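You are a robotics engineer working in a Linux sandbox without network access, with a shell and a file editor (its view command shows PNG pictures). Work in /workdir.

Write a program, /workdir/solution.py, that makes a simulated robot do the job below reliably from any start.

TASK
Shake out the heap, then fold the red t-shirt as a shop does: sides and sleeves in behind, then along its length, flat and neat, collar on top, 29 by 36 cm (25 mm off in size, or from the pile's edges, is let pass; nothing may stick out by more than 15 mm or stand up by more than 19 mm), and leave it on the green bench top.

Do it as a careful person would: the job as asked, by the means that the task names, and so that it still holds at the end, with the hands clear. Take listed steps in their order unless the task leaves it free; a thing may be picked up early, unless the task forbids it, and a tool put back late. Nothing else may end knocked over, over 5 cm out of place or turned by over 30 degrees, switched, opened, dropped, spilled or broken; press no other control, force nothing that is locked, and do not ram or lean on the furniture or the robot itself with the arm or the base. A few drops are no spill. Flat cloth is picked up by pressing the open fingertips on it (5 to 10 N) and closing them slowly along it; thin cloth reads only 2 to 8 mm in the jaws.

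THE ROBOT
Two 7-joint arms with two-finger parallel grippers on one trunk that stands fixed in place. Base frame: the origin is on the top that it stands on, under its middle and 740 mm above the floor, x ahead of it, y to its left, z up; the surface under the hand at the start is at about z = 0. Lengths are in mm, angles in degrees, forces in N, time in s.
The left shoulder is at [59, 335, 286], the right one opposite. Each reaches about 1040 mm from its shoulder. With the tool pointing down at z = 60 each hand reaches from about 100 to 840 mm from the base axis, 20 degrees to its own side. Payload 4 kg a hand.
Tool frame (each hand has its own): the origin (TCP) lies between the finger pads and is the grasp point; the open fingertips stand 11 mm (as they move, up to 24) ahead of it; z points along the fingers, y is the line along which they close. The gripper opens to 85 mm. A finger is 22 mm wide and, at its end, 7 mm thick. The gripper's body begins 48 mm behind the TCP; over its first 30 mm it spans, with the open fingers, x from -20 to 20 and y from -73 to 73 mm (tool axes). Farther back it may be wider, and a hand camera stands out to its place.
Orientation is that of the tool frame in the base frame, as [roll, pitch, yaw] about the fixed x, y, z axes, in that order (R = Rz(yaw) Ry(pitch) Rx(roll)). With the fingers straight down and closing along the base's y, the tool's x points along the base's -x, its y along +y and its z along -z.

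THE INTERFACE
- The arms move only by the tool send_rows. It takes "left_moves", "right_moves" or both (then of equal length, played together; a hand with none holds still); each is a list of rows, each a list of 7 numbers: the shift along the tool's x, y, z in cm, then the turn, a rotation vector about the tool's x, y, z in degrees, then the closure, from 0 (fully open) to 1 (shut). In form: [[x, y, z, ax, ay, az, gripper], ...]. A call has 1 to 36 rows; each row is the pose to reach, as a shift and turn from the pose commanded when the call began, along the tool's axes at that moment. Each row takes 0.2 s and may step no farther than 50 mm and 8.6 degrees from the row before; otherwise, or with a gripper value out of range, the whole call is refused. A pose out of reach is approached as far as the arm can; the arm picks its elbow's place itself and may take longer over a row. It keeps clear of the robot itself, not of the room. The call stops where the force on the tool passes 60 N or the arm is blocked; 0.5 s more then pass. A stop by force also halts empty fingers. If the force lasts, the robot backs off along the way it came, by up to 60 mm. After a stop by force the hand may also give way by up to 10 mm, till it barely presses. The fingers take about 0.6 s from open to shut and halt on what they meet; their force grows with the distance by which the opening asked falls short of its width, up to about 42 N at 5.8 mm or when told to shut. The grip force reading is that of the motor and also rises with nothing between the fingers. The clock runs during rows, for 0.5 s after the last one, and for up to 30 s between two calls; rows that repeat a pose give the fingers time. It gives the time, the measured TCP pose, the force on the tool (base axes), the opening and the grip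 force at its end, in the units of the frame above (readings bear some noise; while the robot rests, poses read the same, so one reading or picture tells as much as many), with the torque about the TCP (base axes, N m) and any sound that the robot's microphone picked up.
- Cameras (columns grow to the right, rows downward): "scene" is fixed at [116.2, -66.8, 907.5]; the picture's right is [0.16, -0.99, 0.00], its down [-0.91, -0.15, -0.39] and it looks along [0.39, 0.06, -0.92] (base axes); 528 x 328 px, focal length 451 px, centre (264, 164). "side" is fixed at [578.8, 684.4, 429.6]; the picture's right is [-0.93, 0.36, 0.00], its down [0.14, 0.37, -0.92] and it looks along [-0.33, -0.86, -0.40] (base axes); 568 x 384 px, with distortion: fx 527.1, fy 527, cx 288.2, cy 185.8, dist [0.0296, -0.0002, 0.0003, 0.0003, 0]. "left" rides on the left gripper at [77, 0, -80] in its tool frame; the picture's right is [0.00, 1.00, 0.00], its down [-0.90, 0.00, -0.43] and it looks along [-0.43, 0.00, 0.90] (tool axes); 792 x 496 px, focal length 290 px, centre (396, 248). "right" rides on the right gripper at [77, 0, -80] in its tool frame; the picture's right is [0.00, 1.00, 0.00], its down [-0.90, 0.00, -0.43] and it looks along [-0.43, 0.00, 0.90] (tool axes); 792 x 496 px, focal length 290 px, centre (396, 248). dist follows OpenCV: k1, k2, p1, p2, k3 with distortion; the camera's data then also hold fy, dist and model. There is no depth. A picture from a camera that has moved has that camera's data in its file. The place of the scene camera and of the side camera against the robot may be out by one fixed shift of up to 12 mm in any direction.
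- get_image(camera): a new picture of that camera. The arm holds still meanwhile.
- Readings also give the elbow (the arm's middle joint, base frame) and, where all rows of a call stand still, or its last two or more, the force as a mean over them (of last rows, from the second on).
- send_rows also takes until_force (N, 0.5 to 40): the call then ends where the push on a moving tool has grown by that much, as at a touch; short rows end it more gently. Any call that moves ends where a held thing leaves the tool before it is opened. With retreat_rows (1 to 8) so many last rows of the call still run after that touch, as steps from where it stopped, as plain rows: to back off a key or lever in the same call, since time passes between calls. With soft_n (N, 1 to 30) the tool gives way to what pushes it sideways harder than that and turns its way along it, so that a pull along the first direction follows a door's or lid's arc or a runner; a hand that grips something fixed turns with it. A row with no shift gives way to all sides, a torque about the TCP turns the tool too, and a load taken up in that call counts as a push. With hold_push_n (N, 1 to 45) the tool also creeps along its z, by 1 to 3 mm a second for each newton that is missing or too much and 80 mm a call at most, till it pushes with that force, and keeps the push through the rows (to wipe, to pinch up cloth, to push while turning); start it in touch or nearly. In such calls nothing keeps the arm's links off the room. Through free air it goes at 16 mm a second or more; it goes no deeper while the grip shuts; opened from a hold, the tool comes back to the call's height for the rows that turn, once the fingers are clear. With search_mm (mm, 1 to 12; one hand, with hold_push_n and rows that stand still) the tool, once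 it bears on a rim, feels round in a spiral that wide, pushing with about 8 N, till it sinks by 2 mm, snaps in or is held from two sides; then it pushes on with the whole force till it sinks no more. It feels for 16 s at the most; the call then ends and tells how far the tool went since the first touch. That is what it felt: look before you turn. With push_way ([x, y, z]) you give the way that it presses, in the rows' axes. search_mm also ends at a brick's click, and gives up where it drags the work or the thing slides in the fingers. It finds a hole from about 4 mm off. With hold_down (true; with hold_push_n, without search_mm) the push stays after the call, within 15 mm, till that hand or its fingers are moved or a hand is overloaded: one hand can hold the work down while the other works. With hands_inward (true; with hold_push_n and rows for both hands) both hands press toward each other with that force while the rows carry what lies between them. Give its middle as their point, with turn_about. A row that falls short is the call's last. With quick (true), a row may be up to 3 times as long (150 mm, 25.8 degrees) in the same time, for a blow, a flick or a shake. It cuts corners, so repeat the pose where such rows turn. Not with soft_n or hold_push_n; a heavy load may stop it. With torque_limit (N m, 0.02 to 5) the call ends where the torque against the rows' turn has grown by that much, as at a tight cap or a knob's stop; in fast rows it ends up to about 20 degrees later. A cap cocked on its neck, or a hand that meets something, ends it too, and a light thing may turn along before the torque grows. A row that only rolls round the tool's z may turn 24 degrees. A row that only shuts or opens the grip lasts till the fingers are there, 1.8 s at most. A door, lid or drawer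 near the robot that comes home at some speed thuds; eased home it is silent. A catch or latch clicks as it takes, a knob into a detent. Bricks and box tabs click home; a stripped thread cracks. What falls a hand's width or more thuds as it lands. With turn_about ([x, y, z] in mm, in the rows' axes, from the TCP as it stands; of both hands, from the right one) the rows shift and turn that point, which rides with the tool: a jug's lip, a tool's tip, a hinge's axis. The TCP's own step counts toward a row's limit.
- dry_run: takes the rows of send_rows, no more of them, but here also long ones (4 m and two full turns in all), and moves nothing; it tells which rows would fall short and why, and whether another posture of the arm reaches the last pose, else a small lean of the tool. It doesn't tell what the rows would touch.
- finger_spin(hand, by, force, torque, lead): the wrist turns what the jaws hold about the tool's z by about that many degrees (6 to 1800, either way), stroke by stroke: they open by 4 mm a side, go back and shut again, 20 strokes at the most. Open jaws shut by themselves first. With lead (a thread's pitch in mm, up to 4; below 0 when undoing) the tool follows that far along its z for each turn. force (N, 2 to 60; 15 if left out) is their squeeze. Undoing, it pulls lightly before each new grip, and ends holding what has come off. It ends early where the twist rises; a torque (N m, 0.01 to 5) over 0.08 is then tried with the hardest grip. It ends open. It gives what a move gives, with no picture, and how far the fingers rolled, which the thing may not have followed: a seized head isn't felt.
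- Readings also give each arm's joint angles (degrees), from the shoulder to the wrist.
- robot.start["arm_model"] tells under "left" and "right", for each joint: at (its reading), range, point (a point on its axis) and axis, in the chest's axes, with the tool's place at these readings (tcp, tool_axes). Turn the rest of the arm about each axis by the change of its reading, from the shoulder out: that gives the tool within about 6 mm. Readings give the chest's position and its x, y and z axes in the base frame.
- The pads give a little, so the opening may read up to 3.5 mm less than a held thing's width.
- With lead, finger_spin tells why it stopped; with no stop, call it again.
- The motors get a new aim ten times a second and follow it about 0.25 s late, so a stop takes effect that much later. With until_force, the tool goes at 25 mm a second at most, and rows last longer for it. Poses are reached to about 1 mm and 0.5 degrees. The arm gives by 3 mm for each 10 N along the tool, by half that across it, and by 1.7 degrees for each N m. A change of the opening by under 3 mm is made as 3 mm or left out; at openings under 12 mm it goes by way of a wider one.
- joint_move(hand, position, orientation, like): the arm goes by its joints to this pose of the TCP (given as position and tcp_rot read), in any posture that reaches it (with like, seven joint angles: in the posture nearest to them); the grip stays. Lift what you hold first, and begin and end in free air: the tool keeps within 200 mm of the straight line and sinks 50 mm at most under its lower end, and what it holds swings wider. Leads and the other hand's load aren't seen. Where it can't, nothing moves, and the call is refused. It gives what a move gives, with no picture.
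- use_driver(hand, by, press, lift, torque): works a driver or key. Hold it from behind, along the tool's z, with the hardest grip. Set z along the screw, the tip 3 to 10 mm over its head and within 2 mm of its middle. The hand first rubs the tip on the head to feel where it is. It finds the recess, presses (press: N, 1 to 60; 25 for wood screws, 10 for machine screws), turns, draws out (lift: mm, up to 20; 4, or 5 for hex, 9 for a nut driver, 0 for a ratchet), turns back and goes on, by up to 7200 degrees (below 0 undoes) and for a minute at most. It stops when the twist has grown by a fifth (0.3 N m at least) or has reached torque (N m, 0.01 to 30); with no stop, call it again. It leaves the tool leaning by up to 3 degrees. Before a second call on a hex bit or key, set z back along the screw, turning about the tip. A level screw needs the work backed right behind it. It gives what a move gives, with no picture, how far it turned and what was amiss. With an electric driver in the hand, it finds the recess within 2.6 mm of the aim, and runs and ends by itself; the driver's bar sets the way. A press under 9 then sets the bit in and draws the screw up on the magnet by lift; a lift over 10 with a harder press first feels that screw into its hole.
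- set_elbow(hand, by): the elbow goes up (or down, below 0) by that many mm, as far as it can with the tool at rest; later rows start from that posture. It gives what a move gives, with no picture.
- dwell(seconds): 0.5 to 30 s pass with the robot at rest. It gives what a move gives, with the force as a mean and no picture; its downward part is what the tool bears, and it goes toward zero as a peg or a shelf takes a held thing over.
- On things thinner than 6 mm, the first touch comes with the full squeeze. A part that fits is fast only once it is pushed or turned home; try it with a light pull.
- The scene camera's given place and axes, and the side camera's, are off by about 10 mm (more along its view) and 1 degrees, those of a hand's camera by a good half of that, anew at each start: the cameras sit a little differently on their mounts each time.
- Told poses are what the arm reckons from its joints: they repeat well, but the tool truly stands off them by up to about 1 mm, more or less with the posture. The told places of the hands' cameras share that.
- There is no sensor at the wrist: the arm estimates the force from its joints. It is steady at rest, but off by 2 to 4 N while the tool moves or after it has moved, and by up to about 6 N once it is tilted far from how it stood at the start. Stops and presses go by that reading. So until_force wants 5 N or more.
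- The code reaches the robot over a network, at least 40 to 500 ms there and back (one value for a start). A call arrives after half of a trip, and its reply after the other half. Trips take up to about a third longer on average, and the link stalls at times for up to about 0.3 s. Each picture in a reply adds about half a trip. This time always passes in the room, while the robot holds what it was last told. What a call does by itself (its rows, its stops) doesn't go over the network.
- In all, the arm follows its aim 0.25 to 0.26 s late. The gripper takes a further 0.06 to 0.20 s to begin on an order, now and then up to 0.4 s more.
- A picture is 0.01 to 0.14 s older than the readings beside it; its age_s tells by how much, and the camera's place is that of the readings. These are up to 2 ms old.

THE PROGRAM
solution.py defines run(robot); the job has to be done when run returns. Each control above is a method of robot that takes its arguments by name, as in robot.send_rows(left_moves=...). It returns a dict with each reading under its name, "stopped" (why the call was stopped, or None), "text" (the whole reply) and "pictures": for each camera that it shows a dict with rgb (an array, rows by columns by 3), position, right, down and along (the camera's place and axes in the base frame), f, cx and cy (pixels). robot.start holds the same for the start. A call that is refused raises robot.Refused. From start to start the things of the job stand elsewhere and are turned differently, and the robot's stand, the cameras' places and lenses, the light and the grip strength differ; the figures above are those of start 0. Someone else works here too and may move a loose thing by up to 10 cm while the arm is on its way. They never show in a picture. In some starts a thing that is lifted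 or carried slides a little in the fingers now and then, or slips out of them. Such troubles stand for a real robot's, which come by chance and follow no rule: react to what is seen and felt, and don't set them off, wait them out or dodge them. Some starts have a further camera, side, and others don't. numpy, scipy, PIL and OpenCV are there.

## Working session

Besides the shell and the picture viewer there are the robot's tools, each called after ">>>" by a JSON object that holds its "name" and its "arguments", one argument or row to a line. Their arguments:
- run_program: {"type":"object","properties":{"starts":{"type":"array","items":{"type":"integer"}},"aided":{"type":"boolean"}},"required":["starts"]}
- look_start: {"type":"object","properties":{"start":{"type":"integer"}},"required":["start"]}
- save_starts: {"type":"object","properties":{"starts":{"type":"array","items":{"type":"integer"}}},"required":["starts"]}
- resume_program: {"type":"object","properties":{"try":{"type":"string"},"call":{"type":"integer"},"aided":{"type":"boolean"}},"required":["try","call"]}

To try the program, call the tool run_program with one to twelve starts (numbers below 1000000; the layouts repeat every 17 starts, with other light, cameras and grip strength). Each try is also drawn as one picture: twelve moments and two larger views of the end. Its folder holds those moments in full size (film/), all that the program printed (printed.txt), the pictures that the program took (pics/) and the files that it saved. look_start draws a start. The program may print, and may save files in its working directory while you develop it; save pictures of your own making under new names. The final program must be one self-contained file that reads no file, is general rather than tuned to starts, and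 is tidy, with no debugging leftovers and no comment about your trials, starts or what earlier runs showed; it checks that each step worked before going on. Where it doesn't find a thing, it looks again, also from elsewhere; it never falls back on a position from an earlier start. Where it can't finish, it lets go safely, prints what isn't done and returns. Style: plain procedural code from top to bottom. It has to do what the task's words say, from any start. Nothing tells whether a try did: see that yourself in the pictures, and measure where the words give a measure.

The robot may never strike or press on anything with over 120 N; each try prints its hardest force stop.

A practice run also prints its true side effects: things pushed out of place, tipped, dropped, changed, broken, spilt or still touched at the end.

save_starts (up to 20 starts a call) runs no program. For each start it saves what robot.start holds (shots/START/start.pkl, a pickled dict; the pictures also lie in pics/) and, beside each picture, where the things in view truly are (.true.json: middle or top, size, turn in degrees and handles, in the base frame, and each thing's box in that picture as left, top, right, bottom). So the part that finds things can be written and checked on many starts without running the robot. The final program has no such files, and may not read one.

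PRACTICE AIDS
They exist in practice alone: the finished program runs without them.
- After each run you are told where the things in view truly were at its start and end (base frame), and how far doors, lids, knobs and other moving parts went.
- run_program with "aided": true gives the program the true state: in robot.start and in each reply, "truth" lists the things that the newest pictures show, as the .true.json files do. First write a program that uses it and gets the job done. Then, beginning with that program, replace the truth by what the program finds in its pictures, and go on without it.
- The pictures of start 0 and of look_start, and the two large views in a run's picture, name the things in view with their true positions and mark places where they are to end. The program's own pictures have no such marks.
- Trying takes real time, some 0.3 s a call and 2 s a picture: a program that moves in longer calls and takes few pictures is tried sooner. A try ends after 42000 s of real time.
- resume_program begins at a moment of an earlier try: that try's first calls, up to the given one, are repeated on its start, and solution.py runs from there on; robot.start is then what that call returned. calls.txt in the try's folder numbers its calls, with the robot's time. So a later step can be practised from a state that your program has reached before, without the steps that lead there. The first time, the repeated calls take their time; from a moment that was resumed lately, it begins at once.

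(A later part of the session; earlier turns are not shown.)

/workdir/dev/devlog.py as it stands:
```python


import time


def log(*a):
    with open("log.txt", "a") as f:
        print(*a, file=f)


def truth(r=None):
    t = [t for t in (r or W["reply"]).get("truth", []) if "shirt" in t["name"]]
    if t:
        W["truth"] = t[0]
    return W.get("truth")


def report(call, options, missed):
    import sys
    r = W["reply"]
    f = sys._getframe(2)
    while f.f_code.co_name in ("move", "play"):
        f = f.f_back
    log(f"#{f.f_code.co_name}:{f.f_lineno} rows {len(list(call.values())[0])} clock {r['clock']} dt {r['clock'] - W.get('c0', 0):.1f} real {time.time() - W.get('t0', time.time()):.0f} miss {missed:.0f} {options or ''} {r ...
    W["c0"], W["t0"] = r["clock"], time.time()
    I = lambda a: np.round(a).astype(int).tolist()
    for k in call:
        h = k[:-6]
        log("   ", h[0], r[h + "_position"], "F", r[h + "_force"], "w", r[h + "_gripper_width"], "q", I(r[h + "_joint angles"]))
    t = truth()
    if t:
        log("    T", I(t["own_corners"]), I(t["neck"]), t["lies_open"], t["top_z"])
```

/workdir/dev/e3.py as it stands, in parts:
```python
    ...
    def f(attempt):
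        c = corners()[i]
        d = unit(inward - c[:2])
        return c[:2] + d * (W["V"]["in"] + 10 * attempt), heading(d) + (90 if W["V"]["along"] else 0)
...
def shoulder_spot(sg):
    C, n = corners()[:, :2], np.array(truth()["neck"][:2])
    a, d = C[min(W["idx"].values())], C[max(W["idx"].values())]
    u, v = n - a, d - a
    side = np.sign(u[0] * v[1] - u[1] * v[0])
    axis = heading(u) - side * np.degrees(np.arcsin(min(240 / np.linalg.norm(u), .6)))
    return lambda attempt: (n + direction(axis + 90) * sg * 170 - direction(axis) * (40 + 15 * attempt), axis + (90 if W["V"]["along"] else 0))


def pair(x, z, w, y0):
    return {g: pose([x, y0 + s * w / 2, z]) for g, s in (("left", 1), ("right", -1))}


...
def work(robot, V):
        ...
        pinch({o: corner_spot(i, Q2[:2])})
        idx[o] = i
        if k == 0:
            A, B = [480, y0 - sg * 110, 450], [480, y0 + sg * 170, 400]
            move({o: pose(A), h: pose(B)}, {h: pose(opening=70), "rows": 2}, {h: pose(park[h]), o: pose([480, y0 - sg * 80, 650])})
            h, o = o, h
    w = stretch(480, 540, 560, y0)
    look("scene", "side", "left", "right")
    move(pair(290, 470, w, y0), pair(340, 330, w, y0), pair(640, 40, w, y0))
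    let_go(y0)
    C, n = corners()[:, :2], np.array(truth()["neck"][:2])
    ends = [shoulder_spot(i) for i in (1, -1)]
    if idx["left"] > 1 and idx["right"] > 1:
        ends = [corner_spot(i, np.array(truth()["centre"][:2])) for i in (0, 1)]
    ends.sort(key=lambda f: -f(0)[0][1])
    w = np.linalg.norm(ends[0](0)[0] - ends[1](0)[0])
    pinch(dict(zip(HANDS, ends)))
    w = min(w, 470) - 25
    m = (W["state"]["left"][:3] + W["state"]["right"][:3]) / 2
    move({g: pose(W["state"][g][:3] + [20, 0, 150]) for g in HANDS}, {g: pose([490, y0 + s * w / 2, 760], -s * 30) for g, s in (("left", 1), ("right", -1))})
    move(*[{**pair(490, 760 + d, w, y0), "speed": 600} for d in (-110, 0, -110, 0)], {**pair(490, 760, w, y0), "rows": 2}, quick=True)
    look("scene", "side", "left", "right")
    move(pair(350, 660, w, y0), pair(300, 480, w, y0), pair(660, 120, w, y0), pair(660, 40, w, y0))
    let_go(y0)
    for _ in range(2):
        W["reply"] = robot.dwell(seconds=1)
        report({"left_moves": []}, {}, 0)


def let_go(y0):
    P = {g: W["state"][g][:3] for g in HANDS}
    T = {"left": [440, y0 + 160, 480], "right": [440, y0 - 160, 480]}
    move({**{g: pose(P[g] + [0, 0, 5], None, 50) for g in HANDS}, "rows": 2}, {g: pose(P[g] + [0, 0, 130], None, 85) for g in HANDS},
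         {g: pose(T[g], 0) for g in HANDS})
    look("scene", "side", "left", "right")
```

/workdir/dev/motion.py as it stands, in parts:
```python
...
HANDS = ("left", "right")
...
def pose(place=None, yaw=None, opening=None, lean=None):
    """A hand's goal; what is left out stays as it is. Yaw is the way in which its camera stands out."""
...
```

```bash
cd /workdir; python3 - <<'E'
s=open('dev/e3.py').read()
s=s.replace('''def pair(x, z, w, y0):
    return {g: pose([x, y0 + s * w / 2, z]) for''','''def pair(x, z, w, y0, turn=None):
    return {g: pose([x, y0 + s * w / 2, z], turn and s * turn) for''')
s=s.replace("pair(350, 660, w, y0), pair(300, 480, w, y0), pair(660, 120, w, y0), pair(660, 40, w, y0))","pair(350, 660, w, y0), pair(300, 480, w, y0), pair(650, 120, w, y0, 70), pair(650, 40, w, y0))")
s=s.replace("(40 + 15 * attempt)","(52 + 25 * attempt)").replace("-s * 30) for","s * 20) for")
s=s.replace("pair(640, 40, w, y0)","pair(640, 40, w, y0, -62)")
s=s.replace('''{g: pose(P[g] + [0, 0, 130], None, 85) for g in HANDS}''','''{g: pose(P[g] + [-30, 0, 130], None, 85) for g in HANDS}''')
open('dev/e3.py','w').write(s)
E
cat dev/motion.py dev/devlog.py dev/e3.py > solution.py; rm -rf loc/*; (for n in 2; do python3 dev/mock.py solution.py $n 0 > loc/o$n.txt 2>&1; done) & (for n in 0; do python3 dev/mock.py solution.py $n 2 > loc/o$n.txt 2>&1; done); wait; for n in 0 2; do echo == $n; cat loc/o$n.txt; grep -h -E "ABORT|risk" loc/${n}_*/log.txt; done
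```

```text
== 0
9.8 left holds 10 at [-120.0, 304.0, -0.0] spread [351.0, 383.0]
26.3 right holds 3 at [370.0, 547.0, -0.0] spread [26.0, 23.0]
47.1 left holds 5 at [-206.0, 18.0, 0.0] spread [28.0, 45.0]
73.7 right holds 10 at [150.0, 619.0, 0.0] spread [52.0, 23.0]
86.1 left holds 6 at [-195.0, 551.0, -0.0] spread [39.0, 23.0]
clock 109 awake 94 compute 0.4 real 67
== 2
9.6 left holds 8 at [136.0, 411.0, 0.0] spread [52.0, 45.0]
23.8 right holds 9 at [-345.0, 491.0, 0.0] spread [68.0, 121.0]
42.2 left holds 4 at [214.0, 17.0, 0.0] spread [1.0, 45.0]
67.5 left holds 2 at [143.0, 619.0, 1.0] spread [13.0, 23.0]
67.5 right holds 9 at [-186.0, 620.0, 0.0] spread [52.0, 23.0]
clock 91 awake 73 compute 0.3 real 52
```

>>> {"name": "run_program", "arguments": {
  "starts": [0,2,11,5,9,12],
  "aided": true
}}

```text
start 0: the program ran to its end; ended at 60 s after 34 calls; force stops 0; side effects: shore tee is still touched; picture: runs/007_start0/film.png
truly, at the start (base frame, mm): green bench top top [348.0, -199.0, 0.0], turned 90.0 degrees; red t-shirt middle [428.0, 259.0, 44.0], its own corners (two of the hem, then the upper outer ends) [[520.0, 236.0, 5.0], [411.0, 245.0, 2.0], [548.0, 353.0, 12.0], [472.0, 179.0, 1.0]], the middle of its top edge [335.0, 327.0, 4.0], 12% lying open
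truly, at the end (base frame, mm): green bench top top [348.0, -199.0, 0.0], turned 90.0 degrees; red t-shirt middle [503.0, -327.0, 299.0], its own corners (two of the hem, then the upper outer ends) [[605.0, -343.0, 6.0], [536.0, -346.0, 1.0], [468.0, -381.0, 514.0], [499.0, -405.0, 497.0]], the middle of its top edge [516.0, -366.0, 492.0], 9% lying open

start 2: the program ran to its end; ended at 70 s after 34 calls; force stops 0; side effects: shore tee is still touched; picture: runs/007_start2/film.png
truly, at the start (base frame, mm): green bench top top [348.0, -199.0, 0.0], turned 90.0 degrees; red t-shirt middle [524.0, 241.0, 44.0], its own corners (two of the hem, then the upper outer ends) [[617.0, 224.0, 5.0], [508.0, 226.0, 2.0], [636.0, 343.0, 12.0], [573.0, 165.0, 1.0]], the middle of its top edge [426.0, 303.0, 4.0], 12% lying open
truly, at the end (base frame, mm): green bench top top [348.0, -199.0, 0.0], turned 90.0 degrees; red t-shirt middle [500.0, -305.0, 287.0], its own corners (two of the hem, then the upper outer ends) [[611.0, -236.0, 5.0], [559.0, -355.0, 8.0], [463.0, -363.0, 513.0], [497.0, -383.0, 469.0]], the middle of its top edge [528.0, -364.0, 425.0], 9% lying open

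start 11: the program ran to its end; ended at 97 s after 67 calls; force stops 0; side effects: shore tee is still touched; picture: runs/007_start11/film.png
truly, at the start (base frame, mm): green bench top top [348.0, -199.0, 0.0], turned 90.0 degrees; red t-shirt middle [526.0, 229.0, 44.0], its own corners (two of the hem, then the upper outer ends) [[620.0, 236.0, 4.0], [515.0, 209.0, 2.0], [608.0, 356.0, 12.0], [594.0, 167.0, 1.0]], the middle of its top edge [415.0, 262.0, 4.0], 12% lying open
truly, at the end (base frame, mm): green bench top top [348.0, -199.0, 0.0], turned 90.0 degrees; red t-shirt middle [527.0, -38.0, 13.0], its own corners (two of the hem, then the upper outer ends) [[399.0, 135.0, 2.0], [607.0, 301.0, 1.0], [234.0, 8.0, 1.0], [650.0, -273.0, 1.0]], the middle of its top edge [461.0, -293.0, 2.0], 54% lying open

start 5: the program ran to its end; ended at 65 s after 37 calls; force stops 1, the hardest at 61 N; side effects: shore tee is still touched; picture: runs/007_start5/film.png
truly, at the start (base frame, mm): green bench top top [348.0, -149.0, 0.0], turned 90.0 degrees; red t-shirt middle [405.0, 314.0, 44.0], its own corners (two of the hem, then the upper outer ends) [[500.0, 308.0, 5.0], [392.0, 296.0, 2.0], [505.0, 428.0, 12.0], [464.0, 243.0, 1.0]], the middle of its top edge [301.0, 363.0, 4.0], 12% lying open; twine spool middle [588.0, 625.0, 39.0], turned 90.0 degrees; red tape gun middle [257.0, 619.0, 29.0], turned 10.0 degrees
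truly, at the end (base frame, mm): green bench top top [348.0, -149.0, 0.0], turned 90.0 degrees; red t-shirt middle [480.0, -421.0, 275.0], its own corners (two of the hem, then the upper outer ends) [[544.0, -396.0, 356.0], [578.0, -353.0, 220.0], [384.0, -504.0, 61.0], [546.0, -484.0, 266.0]], the middle of its top edge [483.0, -489.0, 129.0], 10% lying open

start 9: the program ran to its end; ended at 95 s after 67 calls; force stops 0; side effects: none; picture: runs/007_start9/film.png
truly, at the start (base frame, mm): green bench top top [348.0, -249.0, 0.0], turned 90.0 degrees; red t-shirt middle [419.0, 195.0, 44.0], its own corners (two of the hem, then the upper outer ends) [[511.0, 216.0, 5.0], [411.0, 174.0, 2.0], [481.0, 333.0, 12.0], [496.0, 145.0, 1.0]], the middle of its top edge [305.0, 212.0, 4.0], 12% lying open
truly, at the end (base frame, mm): green bench top top [348.0, -249.0, 0.0], turned 90.0 degrees; red t-shirt middle [522.0, -81.0, 14.0], its own corners (two of the hem, then the upper outer ends) [[415.0, 58.0, 2.0], [568.0, 308.0, 3.0], [270.0, -21.0, 2.0], [616.0, -367.0, 1.0]], the middle of its top edge [534.0, -230.0, 3.0], 40% lying open

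start 12: the program ran to its end; ended at 74 s after 34 calls; force stops 0; side effects: shore tee is still touched; picture: runs/007_start12/film.png
truly, at the start (base frame, mm): green bench top top [348.0, 201.0, 0.0], turned 90.0 degrees; red t-shirt middle [522.0, 673.0, 44.0], its own corners (two of the hem, then the upper outer ends) [[616.0, 686.0, 4.0], [513.0, 653.0, 2.0], [595.0, 806.0, 12.0], [594.0, 617.0, 1.0]], the middle of its top edge [410.0, 699.0, 4.0], 12% lying open; blue shorts middle [474.0, -300.0, 33.0], its own corners (two of the hem, then the upper outer ends) [[520.0, -311.0, 1.0], [511.0, -181.0, 1.0], [406.0, -182.0, 6.0], [381.0, -331.0, 2.0]], the middle of its top edge [454.0, -225.0, 1.0], 18% lying open
truly, at the end (base frame, mm): green bench top top [348.0, 201.0, 0.0], turned 90.0 degrees; red t-shirt middle [471.0, 625.0, 268.0], its own corners (two of the hem, then the upper outer ends) [[521.0, 570.0, 409.0], [507.0, 606.0, 507.0], [507.0, 589.0, 27.0], [466.0, 576.0, 137.0]], the middle of its top edge [442.0, 610.0, 7.0], 9% lying open
```

```bash
cd /workdir; ls runs/007_start11 runs/007_start11/pics | head -80; cat runs/007_start11/log.txt | cut -c1-165
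```

```text
runs/007_start11:
calls.txt
film
film.png
log.txt
pics
printed.txt
solution.py

runs/007_start11/pics:
000_left.json
000_left.png
000_right.json
000_right.png
000_scene.json
000_scene.png
000_side.json
000_side.png
010_side.json
010_side.png
011_right.json
011_right.png
013_side.json
013_side.png
014_right.json
014_right.png
017_right.json
017_right.png
020_right.json
020_right.png
025_side.json
025_side.png
026_left.json
026_left.png
029_side.json
029_side.png
030_left.json
030_left.png
032_left.json
032_left.png
036_left.json
036_left.png
042_scene.json
042_scene.png
043_side.json
043_side.png
044_left.json
044_left.png
045_right.json
045_right.png
049_scene.json
049_scene.png
050_side.json
050_side.png
051_left.json
051_left.png
052_right.json
052_right.png
054_left.json
054_left.png
055_right.json
055_right.png
059_left.json
059_left.png
060_right.json
060_right.png
063_right.json
063_right.png
067_right.json
067_right.png
070_right.json
070_right.png
074_right.json
074_right.png
076_scene.json
076_scene.png
077_side.json
077_side.png
078_left.json
078_left.png
{'w': 50, 'dz': 2, 'push': 7, 'n': 3, 'shake': 1, 'last': 'sleeve', 'along': 1, 'in': 25}
#work:393 rows 23 clock 5.7 dt 5.7 real -0 miss 1  
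    l [525.6, 228.7, 250.0] F [-0.6, 0.2, -1.9] w 64.8 q [13, 25, 1, 84, 0, 70, 0]
    r [519.8, -300.5, 230.1] F [-1.1, -0.8, -0.4] w 63.3 q [0, 25, -6, 90, 3, 66, 24]
    T [[620, 236, 4], [515, 209, 2], [608, 356, 12], [594, 167, 1]] [415, 262, 4] 0.12 144.0
left [12.7, 25.4, 0.9, 84.4, -0.4, 70.2, 0.5]
right [-0.3, 24.7, -5.8, 89.7, 2.9, 65.7, 23.5]
#work:399 rows 14 clock 10.9 dt 5.2 real 141 miss 1  
    l [525.9, 228.7, 300.7] F [-0.1, -0.5, -1.6] w 6.6 q [12, 24, 0, 78, 0, 79, 0]
    T [[616, 257, 13], [554, 253, 2], [588, 365, 16], [596, 167, 1]] [414, 262, 4] 0.12 311.0
#work:404 rows 13 clock 14.8 dt 3.9 real 170 miss 2  
    l [479.8, -10.2, 778.4] F [-3.8, -1.0, -1.3] w 6.6 q [32, 8, -10, 35, 3, 76, -1]
    r [489.7, -380.3, 329.7] F [-1.1, -1.3, -1.8] w 69.3 q [-10, 17, -4, 82, 1, 81, 36]
    T [[594, -99, 537], [614, 9, 468], [481, 14, 324], [510, -90, 405]] [529, -27, 412] 0.09 795.0
#work:406 rows 6 clock 17.5 dt 2.7 real 117 miss 1 {'quick': True} 
    l [479.2, -10.9, 779.7] F [-3.6, 1.1, -1.1] w 6.3 q [32, 8, -10, 36, 3, 76, -1]
    T [[589, -91, 528], [595, 14, 464], [462, -16, 323], [494, -111, 399]] [527, -45, 410] 0.08 796.0
lowest 2 323.0
#work:414 rows 16 clock 22.2 dt 4.7 real 152 miss 1  
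    l [480.8, 309.3, 277.1] F [1.1, 1.0, -0.7] w 6.3 q [1, 17, -2, 92, 0, 71, 36]
    T [[557, 248, 2], [478, 265, 2], [416, 67, 1], [514, 59, 2]] [458, 131, 7] 0.16 287.0
pinch {'right': [422.0, 91.0]} attempt 0 opt 1 0.0
#pinch:308 rows 17 clock 26.4 dt 4.2 real 139 miss 7  
    r [423.8, 94.0, 28.5] F [-2.1, 0.0, 9.5] w 51.4 q [47, 51, -4, 82, 4, 46, -66]
    T [[557, 248, 2], [478, 265, 2], [416, 65, 1], [515, 58, 2]] [458, 131, 4] 0.16 287.0
#pinch:312 rows 5 clock 30.0 dt 3.6 real 160 miss 4 {'hold_push_n': 7} 
    r [423.8, 93.9, 32.6] F [0.5, 2.8, 7.8] w 4.5 q [47, 50, -4, 82, 4, 47, -66]
    T [[559, 249, 2], [478, 265, 2], [410, 49, 1], [501, 45, 8]] [455, 117, 4] 0.15 287.0
#pinch:313 rows 3 clock 31.1 dt 1.1 real 47 miss 5  
    r [421.6, 88.4, 75.7] F [-1.5, -0.2, -1.7] w 4.5 q [47, 46, -4, 81, 3, 53, -66]
    T [[559, 249, 2], [478, 265, 2], [409, 51, 1], [496, 51, 31]] [453, 116, 7] 0.16 287.0
#work:420 rows 17 clock 35.8 dt 4.7 real 164 miss 4  
    l [490.2, 319.7, 329.7] F [0.7, 1.6, -1.8] w 70.3 q [0, 17, -2, 83, 0, 81, 38]
    r [480.2, -107.0, 647.0] F [0.5, -0.2, -3.0] w 4.5 q [27, 11, -2, 38, 1, 100, -43]
    T [[600, -218, 98], [480, 57, 2], [522, -223, 82], [544, -151, 614]] [488, -186, 455] 0.12 651.0
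#work:404 rows 10 clock 38.3 dt 2.5 real 85 miss 7  
    r [482.0, -44.8, 946.5] F [1.3, -0.7, -0.3] w 4.5 q [28, 2, -8, 36, 3, 55, -2]
    T [[546, 77, 425], [436, 30, 230], [571, -61, 409], [554, -57, 949]] [532, -88, 782] 0.1 970.0
#work:406 rows 6 clock 40.6 dt 2.3 real 69 miss 1 {'quick': True} 
    r [479.8, -50.5, 949.8] F [1.4, -1.9, -0.4] w 4.5 q [27, 1, -8, 36, 2, 55, -1]
    T [[528, 48, 423], [443, 0, 224], [558, -82, 411], [552, -60, 950]] [523, -93, 785] 0.09 971.0
lowest 1 224.0
#work:414 rows 14 clock 44.2 dt 3.6 real 122 miss 3  
    r [482.9, -370.3, 546.3] F [0.2, -0.6, -2.3] w 3.8 q [-1, 7, 5, 57, 0, 99, 39]
    T [[570, -295, 15], [448, -61, 2], [577, -333, 1], [550, -383, 496]] [540, -416, 333] 0.16 546.0
pinch {'left': [451.0, -86.0]} attempt 0 opt 0 0.0
#pinch:308 rows 16 clock 48.1 dt 3.9 real 102 miss 5  
    l [451.2, -88.0, 26.9] F [1.1, 1.2, 6.2] w 50.0 q [47, 53, 0, 78, 0, 49, -52]
    T [[570, -295, 15], [448, -61, 1], [577, -333, 1], [552, -381, 497]] [557, -412, 335] 0.16 547.0
#pinch:312 rows 5 clock 55.6 dt 7.5 real 258 miss 8 {'hold_push_n': 7} 
    l [452.1, -87.8, 29.9] F [0.5, 0.7, 6.8] w 5.6 q [47, 52, 0, 78, 0, 49, -52]
    T [[570, -295, 15], [451, -79, 1], [577, -333, 1], [552, -380, 497]] [558, -411, 335] 0.15 547.0
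#pinch:313 rows 3 clock 58.0 dt 2.4 real 86 miss 5  
    l [449.0, -84.6, 75.0] F [1.0, 0.2, -3.2] w 3.5 q [47, 48, 0, 78, 0, 54, -52]
    T [[570, -295, 15], [446, -62, 2], [577, -333, 1], [552, -380, 497]] [558, -411, 335] 0.16 547.0
#stretch:347 rows 13 clock 61.4 dt 3.4 real 134 miss 5  
    l [478.6, 250.0, 535.1] F [-1.0, 0.2, -0.7] w 3.5 q [6, 8, -7, 57, 1, 99, 38]
    r [482.7, -310.0, 541.2] F [-0.3, -0.1, -0.3] w 3.8 q [4, 7, 1, 57, 1, 100, 48]
    T [[523, 160, 232], [499, 271, 418], [492, 19, 57], [548, -301, 486]] [525, -253, 318] 0.17 541.0
#stretch:349 rows 1 clock 62.1 dt 0.7 real 33 miss 5  
    l [478.5, 265.2, 535.2] F [-0.5, -0.7, -1.4] w 3.5 q [4, 8, -6, 57, 1, 100, 40]
    r [483.2, -325.2, 540.9] F [-0.2, 0.8, -1.3] w 3.8 q [2, 7, 1, 57, 1, 100, 50]
    T [[518, 153, 237], [504, 302, 420], [484, 20, 66], [549, -315, 485]] [520, -260, 320] 0.16 540.0
#stretch:354 rows 1 clock 63.0 dt 0.9 real 32 miss 5  
    l [478.2, 281.3, 535.2] F [-0.2, -3.8, -0.3] w 3.5 q [2, 7, -5, 58, 1, 99, 43]
    r [483.1, -341.9, 540.6] F [1.1, 2.9, -0.8] w 4.5 q [1, 7, 2, 57, 0, 100, 52]
    T [[521, 140, 247], [499, 326, 419], [471, 21, 82], [550, -330, 486]] [516, -269, 323] 0.17 540.0
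STRETCH 625 5.2 455.0
#stretch:354 rows 1 clock 63.7 dt 0.7 real 28 miss 5  
    l [478.6, 297.2, 535.7] F [-0.1, -5.0, 0.4] w 3.5 q [1, 7, -4, 58, 0, 99, 46]
    r [483.0, -358.2, 541.2] F [-0.2, 5.5, -0.5] w 4.5 q [-1, 8, 3, 57, 0, 100, 55]
    T [[506, 130, 260], [498, 353, 423], [467, 25, 103], [551, -342, 488]] [518, -275, 327] 0.17 540.0
STRETCH 660 9.0 459.0
#work:424 rows 19 clock 68.4 dt 4.7 real 185 miss 6  
    l [638.7, 283.7, 36.0] F [1.5, -1.5, -1.4] w 3.5 q [1, 53, -6, 76, 6, 52, 53]
    r [645.4, -341.9, 42.2] F [-1.0, 1.4, 0.0] w 3.8 q [0, 52, 1, 76, 1, 51, 62]
    T [[393, 146, 2], [592, 307, 1], [234, 9, 1], [658, -306, 1]] [461, -293, 2] 0.55 41.0
#let_go:448 rows 14 clock 72.5 dt 4.1 real 73 miss 5  
    l [438.6, 130.4, 474.9] F [1.3, 2.2, -0.2] w 85.0 q [27, 13, 0, 62, 0, 100, -28]
    r [442.7, -191.0, 479.4] F [-0.5, 0.6, 0.3] w 85.0 q [27, 10, 9, 64, -1, 100, -19]
    T [[393, 144, 2], [593, 308, 1], [234, 8, 1], [656, -292, 1]] [461, -294, 2] 0.56 57.0
pinch {'left': [619.0, -212.0], 'right': [284.0, -274.0]} attempt 0 opt 0 0.0
#pinch:308 rows 17 clock 76.8 dt 4.3 real 44 miss 7  
    l [619.8, -210.9, 24.4] F [0.1, 3.0, 8.7] w 52.8 q [44, 72, 2, 36, -2, 57, -54]
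    r [290.5, -276.3, 22.5] F [-1.1, -1.8, 4.1] w 50.8 q [18, 33, 7, 137, -10, 19, 8]
    T [[393, 144, 2], [595, 308, 1], [234, 8, 1], [656, -292, 1]] [461, -294, 2] 0.56 57.0
#pinch:312 rows 5 clock 80.9 dt 4.1 real 167 miss 9 {'hold_push_n': 7} 
    l [617.5, -210.1, 31.2] F [1.8, 1.0, 7.9] w 7.3 q [44, 70, 2, 38, -2, 57, -54]
    r [290.7, -275.4, 25.0] F [-1.5, 0.6, 9.2] w 0.0 q [19, 33, 7, 137, -9, 20, 7]
    T [[397, 140, 2], [603, 304, 1], [234, 8, 1], [656, -286, 1]] [461, -293, 2] 0.55 62.0
#pinch:313 rows 3 clock 82.5 dt 1.6 real 60 miss 7  
    l [616.9, -210.2, 73.9] F [-0.8, 3.6, -3.1] w 7.3 q [44, 67, 2, 37, -2, 60, -54]
    r [283.4, -275.4, 77.1] F [-1.0, 0.1, -1.1] w 0.0 q [22, 21, 10, 138, -6, 28, 4]
    T [[399, 135, 2], [607, 301, 1], [234, 8, 1], [650, -273, 1]] [461, -293, 2] 0.54 74.0
#pinch:321 rows 2 clock 84.3 dt 1.8 real 60 miss 3  
    r [283.5, -275.5, 83.1] F [-0.6, 0.6, -1.8] w 70.0 q [22, 20, 10, 137, -6, 30, 4]
    T [[399, 135, 2], [607, 301, 1], [234, 8, 1], [650, -273, 1]] [461, -293, 2] 0.54 74.0
pinch {'right': [280.0, -249.0]} attempt 1 opt 0 0.0
#pinch:308 rows 5 clock 85.9 dt 1.6 real 51 miss 1  
    r [278.5, -249.9, 17.6] F [-1.7, 1.1, 8.0] w 71.0 q [23, 34, 5, 138, -10, 17, 2]
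    T [[399, 135, 2], [607, 301, 1], [234, 8, 1], [650, -273, 1]] [461, -293, 2] 0.54 74.0
#pinch:312 rows 5 clock 88.3 dt 2.4 real 85 miss 8 {'hold_push_n': 9} 
    r [279.9, -248.5, 25.2] F [-2.4, 3.6, 9.6] w 0.0 q [24, 32, 6, 138, -10, 19, 2]
    T [[399, 135, 2], [607, 301, 1], [234, 8, 1], [650, -273, 1]] [461, -293, 2] 0.54 74.0
#pinch:313 rows 3 clock 89.5 dt 1.2 real 33 miss 3  
    r [278.7, -250.2, 77.7] F [-0.5, -0.2, -1.2] w 0.0 q [27, 21, 9, 138, -7, 28, -1]
    T [[399, 135, 2], [607, 301, 1], [234, 8, 1], [650, -273, 1]] [461, -293, 2] 0.54 74.0
#pinch:321 rows 2 clock 90.5 dt 1.0 real 25 miss 3  
    r [279.7, -250.5, 82.6] F [-1.6, 0.0, -1.8] w 70.0 q [27, 20, 9, 138, -7, 29, -1]
    T [[399, 135, 2], [607, 301, 1], [234, 8, 1], [650, -273, 1]] [461, -293, 2] 0.54 74.0
pinch {'right': [275.0, -225.0]} attempt 2 opt 0 0.0
#pinch:308 rows 5 clock 92.0 dt 1.5 real 38 miss 2  
    r [273.7, -225.4, 17.3] F [-3.2, 2.3, 13.1] w 72.1 q [29, 34, 5, 138, -9, 17, -5]
    T [[399, 135, 2], [607, 301, 1], [234, 8, 1], [650, -273, 1]] [461, -293, 2] 0.54 74.0
#pinch:312 rows 5 clock 94.5 dt 2.5 real 74 miss 9 {'hold_push_n': 11} 
    r [276.3, -223.4, 25.0] F [-2.3, 6.8, 11.9] w 0.0 q [30, 32, 5, 137, -9, 18, -6]
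    T [[399, 135, 2], [607, 301, 1], [234, 8, 1], [650, -273, 1]] [461, -293, 2] 0.54 74.0
#pinch:313 rows 3 clock 95.6 dt 1.1 real 38 miss 4  
    r [274.3, -226.7, 76.7] F [-0.1, -0.3, -1.1] w 0.0 q [33, 21, 9, 138, -6, 27, -9]
    T [[399, 135, 2], [607, 301, 1], [234, 8, 1], [650, -273, 1]] [461, -293, 2] 0.54 74.0
#pinch:321 rows 2 clock 96.7 dt 1.1 real 29 miss 4  
    r [274.0, -226.6, 81.5] F [-0.7, -0.2, -1.9] w 70.0 q [33, 20, 9, 138, -6, 28, -9]
    T [[399, 135, 2], [607, 301, 1], [234, 8, 1], [650, -273, 1]] [461, -293, 2] 0.54 74.0
ABORT Trouble('pinch')
```

View /workdir/runs/007_start11/film.png

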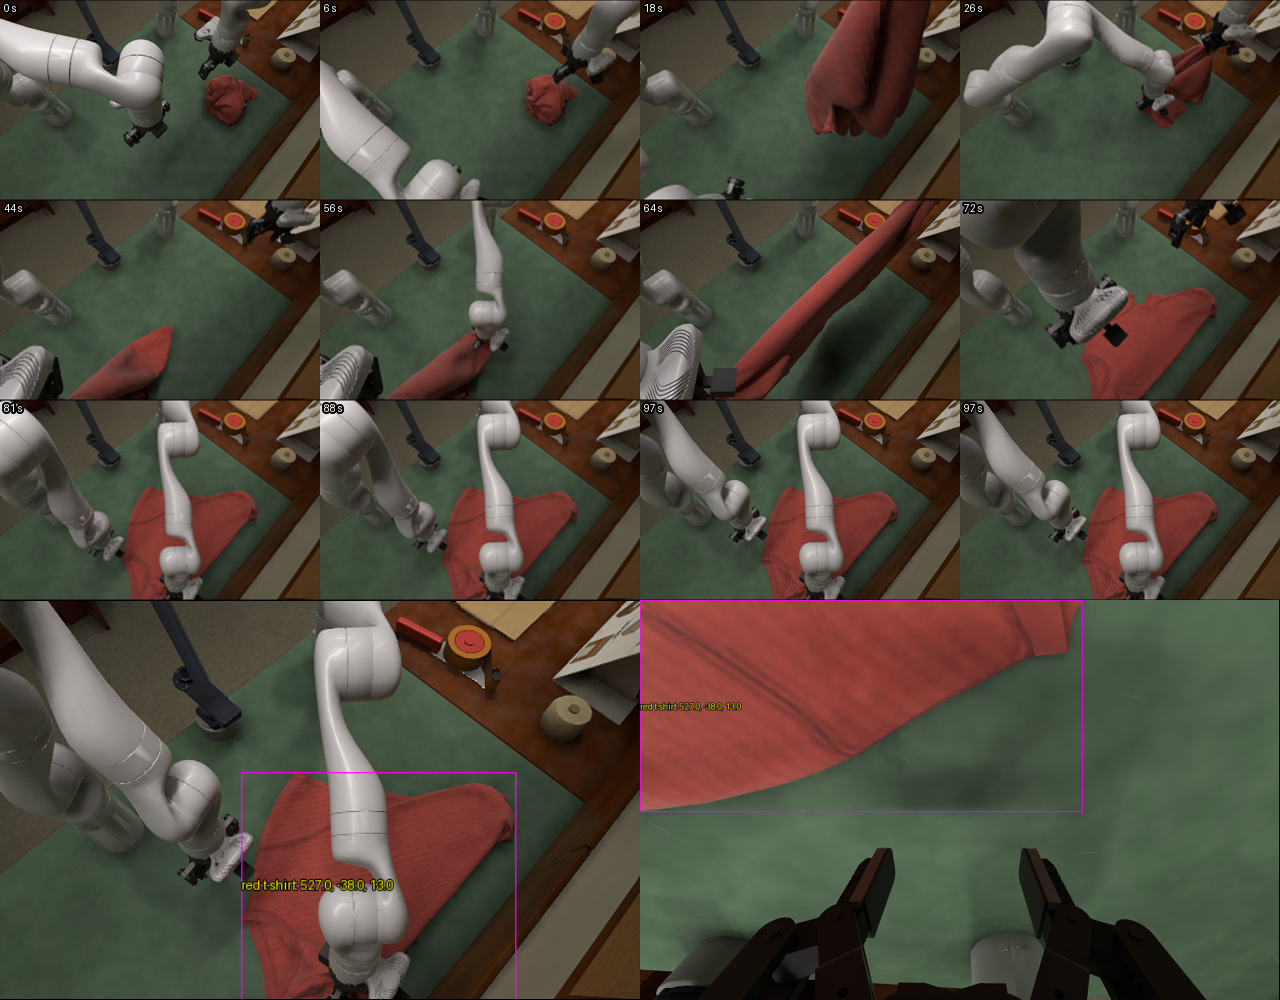

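```bash
cd /workdir; cat > dev/rect.py <<'E'
import sys,json,cv2,numpy as np,glob
def load(f):
    c=json.load(open(f.replace('.png','.json')));c={k:np.array(v) if isinstance(v,list) else v for k,v in c.items()};c['rgb']=cv2.imread(f)[:,:,::-1];return c
def rect(c,x0=50,x1=750,y0=-500,y1=450,s=1,z=2):
    X,Y=np.meshgrid(np.arange(x1,x0,-s),np.arange(y1,y0,-s),indexing='ij');d=np.stack([X,Y,X*0+z],-1)-c['position'];w=np.maximum(d@c['along'],1)
    im=cv2.remap(np.ascontiguousarray(c['rgb']),np.float32(c['cx']+c['f']*(d@c['right'])/w-.5),np.float32(c['cy']+c['f']*(d@c['down'])/w-.5),cv2.INTER_CUBIC)
    for x in range(-1000,1000,100):
        cv2.putText(im,str(x),(0,int((x1-x)/s)),0,.35,(255,255,255));cv2.putText(im,str(x),(int((y1-x)/s),10),0,.35,(255,255,255))
        for y in range(-1000,1000,100):cv2.circle(im,(int((y1-y)/s),int((x1-x)/s)),1,(255,255,255))
    return im
if __name__=='__main__':
    I=[rect(load(f)) for f in sys.argv[2:]];I+=[I[0]*0]*(len(I)%2)
    cv2.imwrite(sys.argv[1],np.vstack([np.hstack(I[i:i+2]) for i in range(0,len(I),2)])[:,:,::-1])
E
cat runs/007_start11/pics/051_left.json; ls runs/007_start9/pics/*.png | tail -22; python3 dev/rect.py v/a.png runs/007_start11/pics/051_left.png runs/007_start11/pics/052_right.png; for n in 0 2 5 12 9; do echo == $n; grep -E "^pinch|lowest|STRETCH|ABORT|risk" runs/007_start$n/log.txt; done
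```

```text
{"position": [508.1, 134.7, 561.5], "right": [-0.0026, -0.9985, 0.0547], "down": [-0.9398, 0.0211, 0.3411], "along": [-0.3417, -0.0505, -0.9385], "f": 289.5, "cx": 396.0, "cy": 248.0, "age_s": 0.015}runs/007_start9/pics/043_left.png
runs/007_start9/pics/044_right.png
runs/007_start9/pics/048_scene.png
runs/007_start9/pics/049_side.png
runs/007_start9/pics/050_left.png
runs/007_start9/pics/051_right.png
runs/007_start9/pics/054_left.png
runs/007_start9/pics/055_right.png
runs/007_start9/pics/057_left.png
runs/007_start9/pics/058_right.png
runs/007_start9/pics/062_left.png
runs/007_start9/pics/063_right.png
runs/007_start9/pics/065_left.png
runs/007_start9/pics/066_right.png
runs/007_start9/pics/070_left.png
runs/007_start9/pics/071_right.png
runs/007_start9/pics/074_left.png
runs/007_start9/pics/075_right.png
runs/007_start9/pics/077_scene.png
runs/007_start9/pics/078_side.png
runs/007_start9/pics/079_left.png
runs/007_start9/pics/080_right.png
== 0
lowest 2 324.0
pinch {'right': [398.0, 131.0]} attempt 0 opt 0 0.0
lowest 1 458.0
pinch {'left': [519.0, -100.0]} attempt 0 opt 0 0.0
STRETCH 625 -45.3 522.0
ABORT Trouble('lost')
== 2
lowest 2 329.0
pinch {'right': [385.0, 116.0]} attempt 0 opt 0 0.0
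lowest 1 425.0
pinch {'left': [536.0, -148.0]} attempt 0 opt 0 0.0
STRETCH 625 -2.1 514.0
ABORT Trouble('lost')
== 5
lowest 3 1.0
pinch {'right': [471.0, 274.0]} attempt 0 opt 0 0.0
lowest 2 438.0
pinch {'left': [469.0, -204.0]} attempt 0 opt 0 0.0
STRETCH 625 -21.0 658.0
STRETCH 660 -19.4 655.0
STRETCH 695 -14.3 674.0
STRETCH 730 -10.5 667.0
STRETCH 765 -3.9 664.0
risk 8
STRETCH 800 -56.2 400.0
ABORT Trouble('lost')
== 12
lowest 2 327.0
pinch {'right': [383.0, 451.0]} attempt 0 opt 0 0.0
lowest 1 437.0
pinch {'left': [538.0, 200.0]} attempt 0 opt 1 0.0
STRETCH 625 1.2 479.0
ABORT Trouble('lost')
== 9
lowest 2 349.0
pinch {'right': [422.0, 123.0]} attempt 0 opt 1 0.0
lowest 1 261.0
pinch {'left': [416.0, -77.0]} attempt 0 opt 0 0.0
STRETCH 625 1.5 501.0
STRETCH 660 4.9 496.0
STRETCH 695 10.9 483.0
pinch {'left': [671.0, -116.0], 'right': [357.0, -248.0]} attempt 0 opt 4 0.0
pinch {'left': [661.0, -93.0], 'right': [347.0, -225.0]} attempt 1 opt 4 0.0
pinch {'left': [651.0, -70.0], 'right': [338.0, -202.0]} attempt 2 opt 4 0.0
ABORT Trouble('pinch')
```

View /workdir/v/a.png

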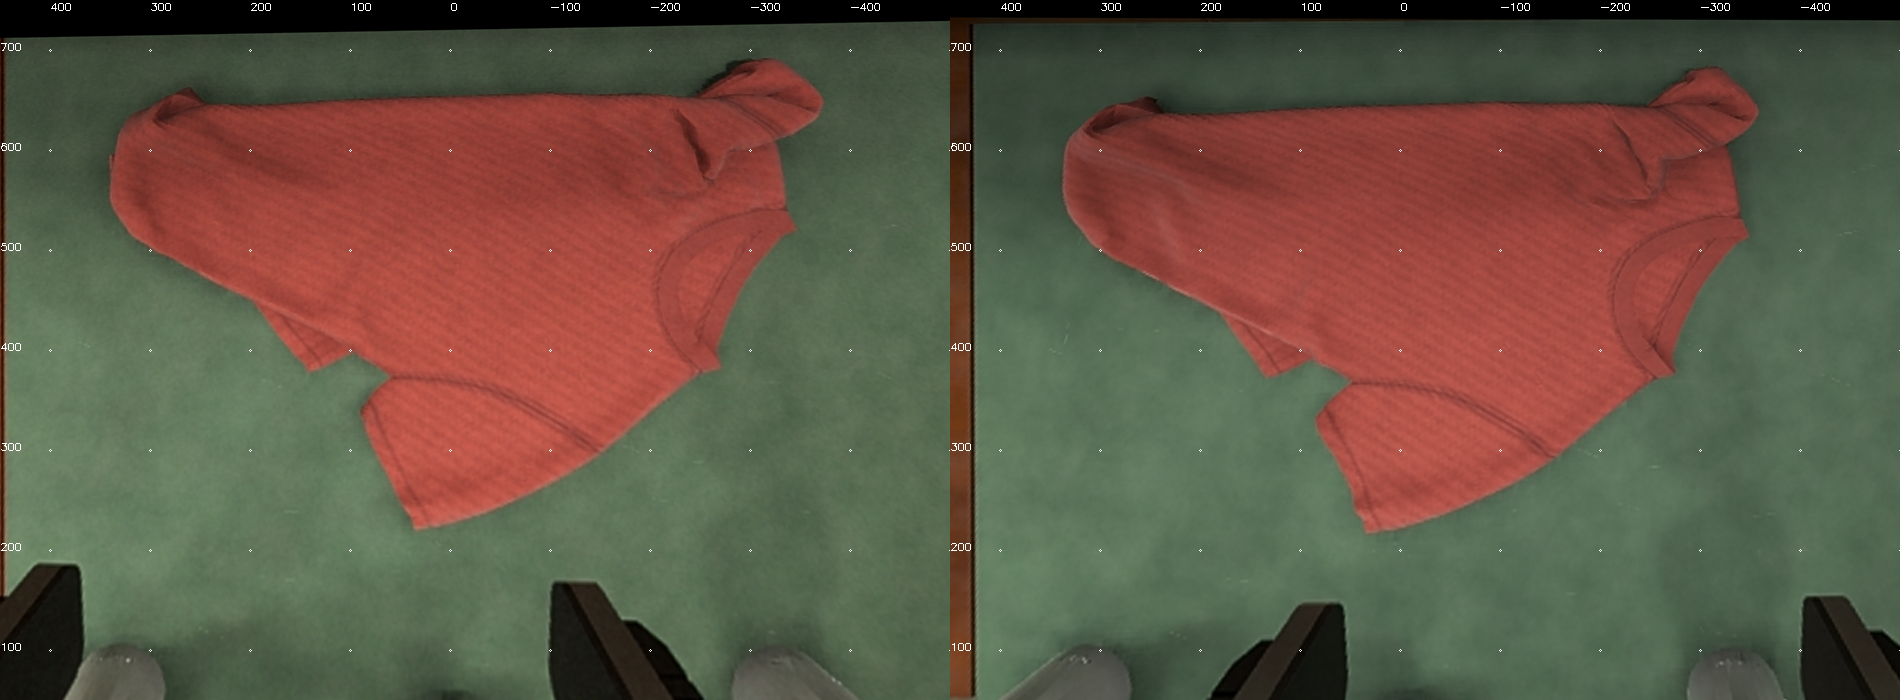

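```bash
cd /workdir; for n in 0 2; do echo == $n; tail -n +8 runs/007_start$n/log.txt | cut -c1-135 | sed -e 's/ q \[.*//' ; done
```

```text
== 0
#work:399 rows 14 clock 11.1 dt 5.4 real 150 miss 0  
    l [427.9, 259.1, 300.2] F [3.5, 3.3, -3.5] w 8.1
    T [[537, 261, 40], [473, 291, 21], [541, 361, 13], [474, 178, 1]] [333, 327, 4] 0.12 313.0
#work:404 rows 13 clock 14.5 dt 3.4 real 171 miss 1  
    l [480.0, -10.3, 780.2] F [1.6, 5.0, -1.7] w 7.6
    r [489.8, -380.6, 329.8] F [-0.2, 0.1, -0.2] w 70.7
    T [[600, -53, 570], [571, -43, 528], [456, -14, 326], [411, -100, 423]] [522, -79, 419] 0.09 807.0
#work:406 rows 6 clock 16.6 dt 2.1 real 102 miss 0 {'quick': True} 
    l [480.3, -9.8, 779.8] F [3.5, 3.3, -2.9] w 7.6
    T [[588, -43, 561], [556, -22, 522], [454, 8, 324], [438, -83, 412]] [530, -66, 415] 0.08 806.0
lowest 2 324.0
#work:414 rows 16 clock 21.5 dt 4.9 real 193 miss 1  
    l [481.1, 309.2, 275.6] F [0.8, 4.0, -2.2] w 7.6
    T [[567, 294, 2], [531, 296, 2], [385, 102, 2], [464, 91, 5]] [461, 141, 21] 0.14 286.0
pinch {'right': [398.0, 131.0]} attempt 0 opt 0 0.0
#pinch:308 rows 18 clock 26.7 dt 5.2 real 189 miss 5  
    r [399.8, 131.6, 23.3] F [-1.4, 0.1, 10.1] w 59.1
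    T [[567, 294, 2], [531, 295, 2], [386, 104, 1], [464, 87, 1]] [462, 142, 12] 0.14 286.0
#pinch:315 rows 11 clock 30.3 dt 3.6 real 172 miss 1  
    r [399.0, 130.4, 79.6] F [0.7, 0.3, 0.6] w 8.9
    T [[567, 294, 2], [526, 293, 2], [388, 101, 59], [425, 101, 21]] [434, 148, 40] 0.12 286.0
#work:420 rows 18 clock 35.1 dt 4.8 real 242 miss 1  
    l [490.9, 319.2, 329.5] F [-0.6, 1.5, 0.0] w 70.7
    r [480.5, -110.1, 649.8] F [-1.3, 0.4, -1.2] w 8.9
    T [[585, -110, 157], [553, -68, 123], [482, -133, 620], [514, -144, 615]] [524, -102, 632] 0.07 663.0
#work:404 rows 9 clock 37.5 dt 2.4 real 127 miss 1  
    r [480.2, -49.6, 950.4] F [-2.1, -0.1, -1.6] w 8.4
    T [[583, -59, 506], [550, -4, 463], [496, -41, 918], [500, -73, 918]] [524, -57, 959] 0.07 990.0
#work:406 rows 6 clock 39.9 dt 2.4 real 97 miss 1 {'quick': True} 
    r [479.6, -50.6, 950.5] F [-2.6, -0.1, -1.3] w 8.4
    T [[572, -72, 504], [554, -10, 458], [496, -41, 918], [496, -73, 918]] [523, -58, 959] 0.06 989.0
lowest 1 458.0
#work:414 rows 19 clock 45.4 dt 5.5 real 239 miss 0  
    r [480.3, -369.8, 312.1] F [-0.6, -0.9, 1.6] w 8.4
    T [[551, -99, 2], [524, -68, 9], [455, -388, 292], [482, -421, 265]] [503, -383, 261] 0.19 317.0
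pinch {'left': [519.0, -100.0]} attempt 0 opt 0 0.0
#pinch:308 rows 16 clock 49.6 dt 4.2 real 194 miss 9  
    l [520.8, -102.5, 27.5] F [-2.8, 5.9, 10.7] w 61.3
    T [[552, -102, 1], [531, -69, 5], [455, -388, 292], [483, -421, 265]] [504, -382, 261] 0.19 317.0
#pinch:315 rows 11 clock 53.5 dt 3.9 real 229 miss 9  
    l [517.8, -98.1, 71.1] F [0.2, 2.2, -2.7] w 6.5
    T [[535, -97, 2], [529, -65, 46], [455, -388, 292], [483, -421, 265]] [504, -382, 261] 0.18 317.0
#stretch:347 rows 13 clock 56.9 dt 3.4 real 173 miss 8  
    l [477.8, 243.8, 541.0] F [1.1, -10.3, -4.6] w 6.5
    r [479.2, -302.0, 541.7] F [-1.0, 10.8, 0.7] w 8.4
    T [[506, 220, 352], [469, 269, 508], [467, -326, 517], [506, -319, 476]] [517, -276, 494] 0.14 550.0
#stretch:349 rows 1 clock 57.9 dt 1.0 real 52 miss 7  
    l [478.6, 257.7, 540.8] F [0.1, -22.1, -2.1] w 6.5
    r [479.7, -318.0, 541.3] F [-0.8, 23.3, 1.8] w 8.9
    T [[503, 215, 358], [471, 282, 506], [468, -341, 515], [507, -330, 476]] [516, -288, 494] 0.14 550.0
#stretch:354 rows 1 clock 59.0 dt 1.1 real 63 miss 15  stopped in row 1 (left hand): the held thing left the tool; the commanded pose i
    l [481.2, 297.3, 540.0] F [0.5, 2.0, -1.6] w 0.0
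    r [479.9, -357.4, 538.9] F [-1.6, 2.1, 0.7] w 8.1
    T [[571, -509, 61], [532, -496, 9], [468, -381, 514], [496, -402, 493]] [517, -365, 492] 0.11 546.0
STRETCH 625 -45.3 522.0
ABORT Trouble('lost')
== 2
#work:399 rows 14 clock 11.5 dt 6.3 real 174 miss 1  
    l [524.7, 240.6, 299.6] F [-1.5, 0.4, 0.8] w 8.8
    T [[644, 250, 47], [565, 278, 28], [628, 351, 13], [576, 163, 1]] [424, 302, 4] 0.13 314.0
#work:404 rows 13 clock 15.2 dt 3.7 real 193 miss 1  
    l [480.3, -10.1, 779.4] F [0.5, -1.5, 3.1] w 8.3
    r [489.2, -380.8, 330.5] F [-0.4, 2.7, -0.1] w 71.2
    T [[611, -42, 576], [581, -30, 536], [481, 32, 329], [418, -65, 422]] [501, -23, 419] 0.09 807.0
lowest 2 329.0
#work:414 rows 16 clock 19.9 dt 4.7 real 201 miss 1  
    l [480.9, 309.1, 271.1] F [-0.7, -0.5, 0.6] w 8.3
    T [[556, 315, 3], [512, 335, 2], [371, 87, 3], [466, 75, 4]] [440, 124, 17] 0.15 284.0
pinch {'right': [385.0, 116.0]} attempt 0 opt 0 0.0
#pinch:308 rows 18 clock 24.3 dt 4.4 real 162 miss 4  
    r [386.1, 116.4, 24.0] F [0.1, 0.0, 8.8] w 60.1
    T [[562, 319, 5], [512, 335, 2], [371, 87, 1], [466, 73, 1]] [440, 124, 12] 0.15 285.0
#pinch:312 rows 7 clock 32.8 dt 8.5 real 401 miss 9 {'hold_push_n': 7} 
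    r [386.4, 116.7, 29.6] F [-0.3, 0.7, 6.4] w 7.3
    T [[562, 318, 4], [512, 334, 2], [370, 88, 9], [438, 75, 5]] [425, 129, 11] 0.15 285.0
#pinch:313 rows 3 clock 33.9 dt 1.1 real 58 miss 3  
    r [384.4, 115.1, 76.7] F [0.7, 1.0, -1.1] w 6.8
    T [[561, 316, 4], [512, 334, 2], [369, 87, 56], [426, 80, 11]] [419, 129, 37] 0.14 285.0
#work:420 rows 17 clock 38.6 dt 4.7 real 217 miss 5  
    l [490.3, 319.7, 330.0] F [-0.7, 0.1, 0.6] w 70.5
    r [483.3, -108.1, 646.1] F [-0.5, 1.3, -1.7] w 6.5
    T [[608, -111, 131], [556, -154, 103], [481, -130, 615], [521, -140, 592]] [530, -94, 622] 0.07 655.0
#work:404 rows 9 clock 41.2 dt 2.6 real 95 miss 7  
    r [485.2, -48.3, 946.3] F [-0.9, 2.0, 0.0] w 6.0
    T [[608, -18, 461], [546, -66, 425], [499, -40, 913], [541, -74, 911]] [540, -33, 949] 0.07 975.0
lowest 1 425.0
#work:414 rows 18 clock 46.1 dt 4.9 real 195 miss 0  
    r [479.9, -370.0, 345.0] F [0.7, 1.2, -1.5] w 5.2
    T [[584, -89, 1], [544, -117, 2], [453, -387, 326], [473, -420, 278]] [504, -381, 282] 0.21 350.0
pinch {'left': [536.0, -148.0]} attempt 0 opt 0 0.0
#pinch:308 rows 17 clock 51.2 dt 5.1 real 204 miss 5  
    l [536.8, -149.8, 25.4] F [0.9, 0.6, 6.8] w 61.9
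    T [[589, -93, 1], [547, -118, 2], [453, -387, 326], [473, -420, 278]] [504, -381, 282] 0.21 350.0
#pinch:312 rows 7 clock 63.7 dt 12.5 real 534 miss 13 {'hold_push_n': 7} 
    l [537.6, -150.9, 33.7] F [-2.1, 1.0, 6.9] w 7.5
    T [[592, -101, 1], [561, -118, 3], [453, -387, 326], [473, -420, 278]] [505, -381, 282] 0.19 350.0
#pinch:313 rows 3 clock 64.9 dt 1.2 real 40 miss 5  
    l [535.2, -145.4, 76.2] F [-0.2, -0.8, 0.1] w 7.3
    T [[589, -102, 2], [565, -111, 2], [453, -387, 326], [473, -421, 279]] [505, -382, 283] 0.18 350.0
#stretch:347 rows 14 clock 68.5 dt 3.6 real 143 miss 4  stopped in row 14 (left hand): the held thing left the tool; the commanded pose
    l [478.8, 252.2, 536.7] F [-0.2, 0.7, 0.7] w 0.0
    r [480.1, -310.0, 539.3] F [0.1, 0.6, -1.8] w 5.2
    T [[535, -178, 107], [513, -318, 2], [463, -330, 512], [510, -359, 478]] [541, -332, 455] 0.11 547.0
#stretch:349 rows 1 clock 69.2 dt 0.7 real 29 miss 1  
    l [480.4, 265.0, 539.9] F [0.9, -1.2, 2.6] w 0.0
    r [479.4, -325.4, 539.8] F [-0.2, 2.3, -0.1] w 5.2
    T [[598, -222, 2], [571, -377, 10], [462, -345, 512], [494, -363, 468]] [525, -346, 427] 0.08 548.0
#stretch:354 rows 1 clock 70.0 dt 0.8 real 22 miss 1  
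    l [479.7, 282.4, 539.5] F [0.3, -0.2, 0.7] w 0.0
    r [479.8, -342.8, 540.5] F [0.9, 1.2, -0.8] w 5.2
    T [[611, -228, 7], [559, -355, 8], [463, -363, 513], [498, -384, 470]] [529, -367, 427] 0.09 548.0
STRETCH 625 -2.1 514.0
ABORT Trouble('lost')
```

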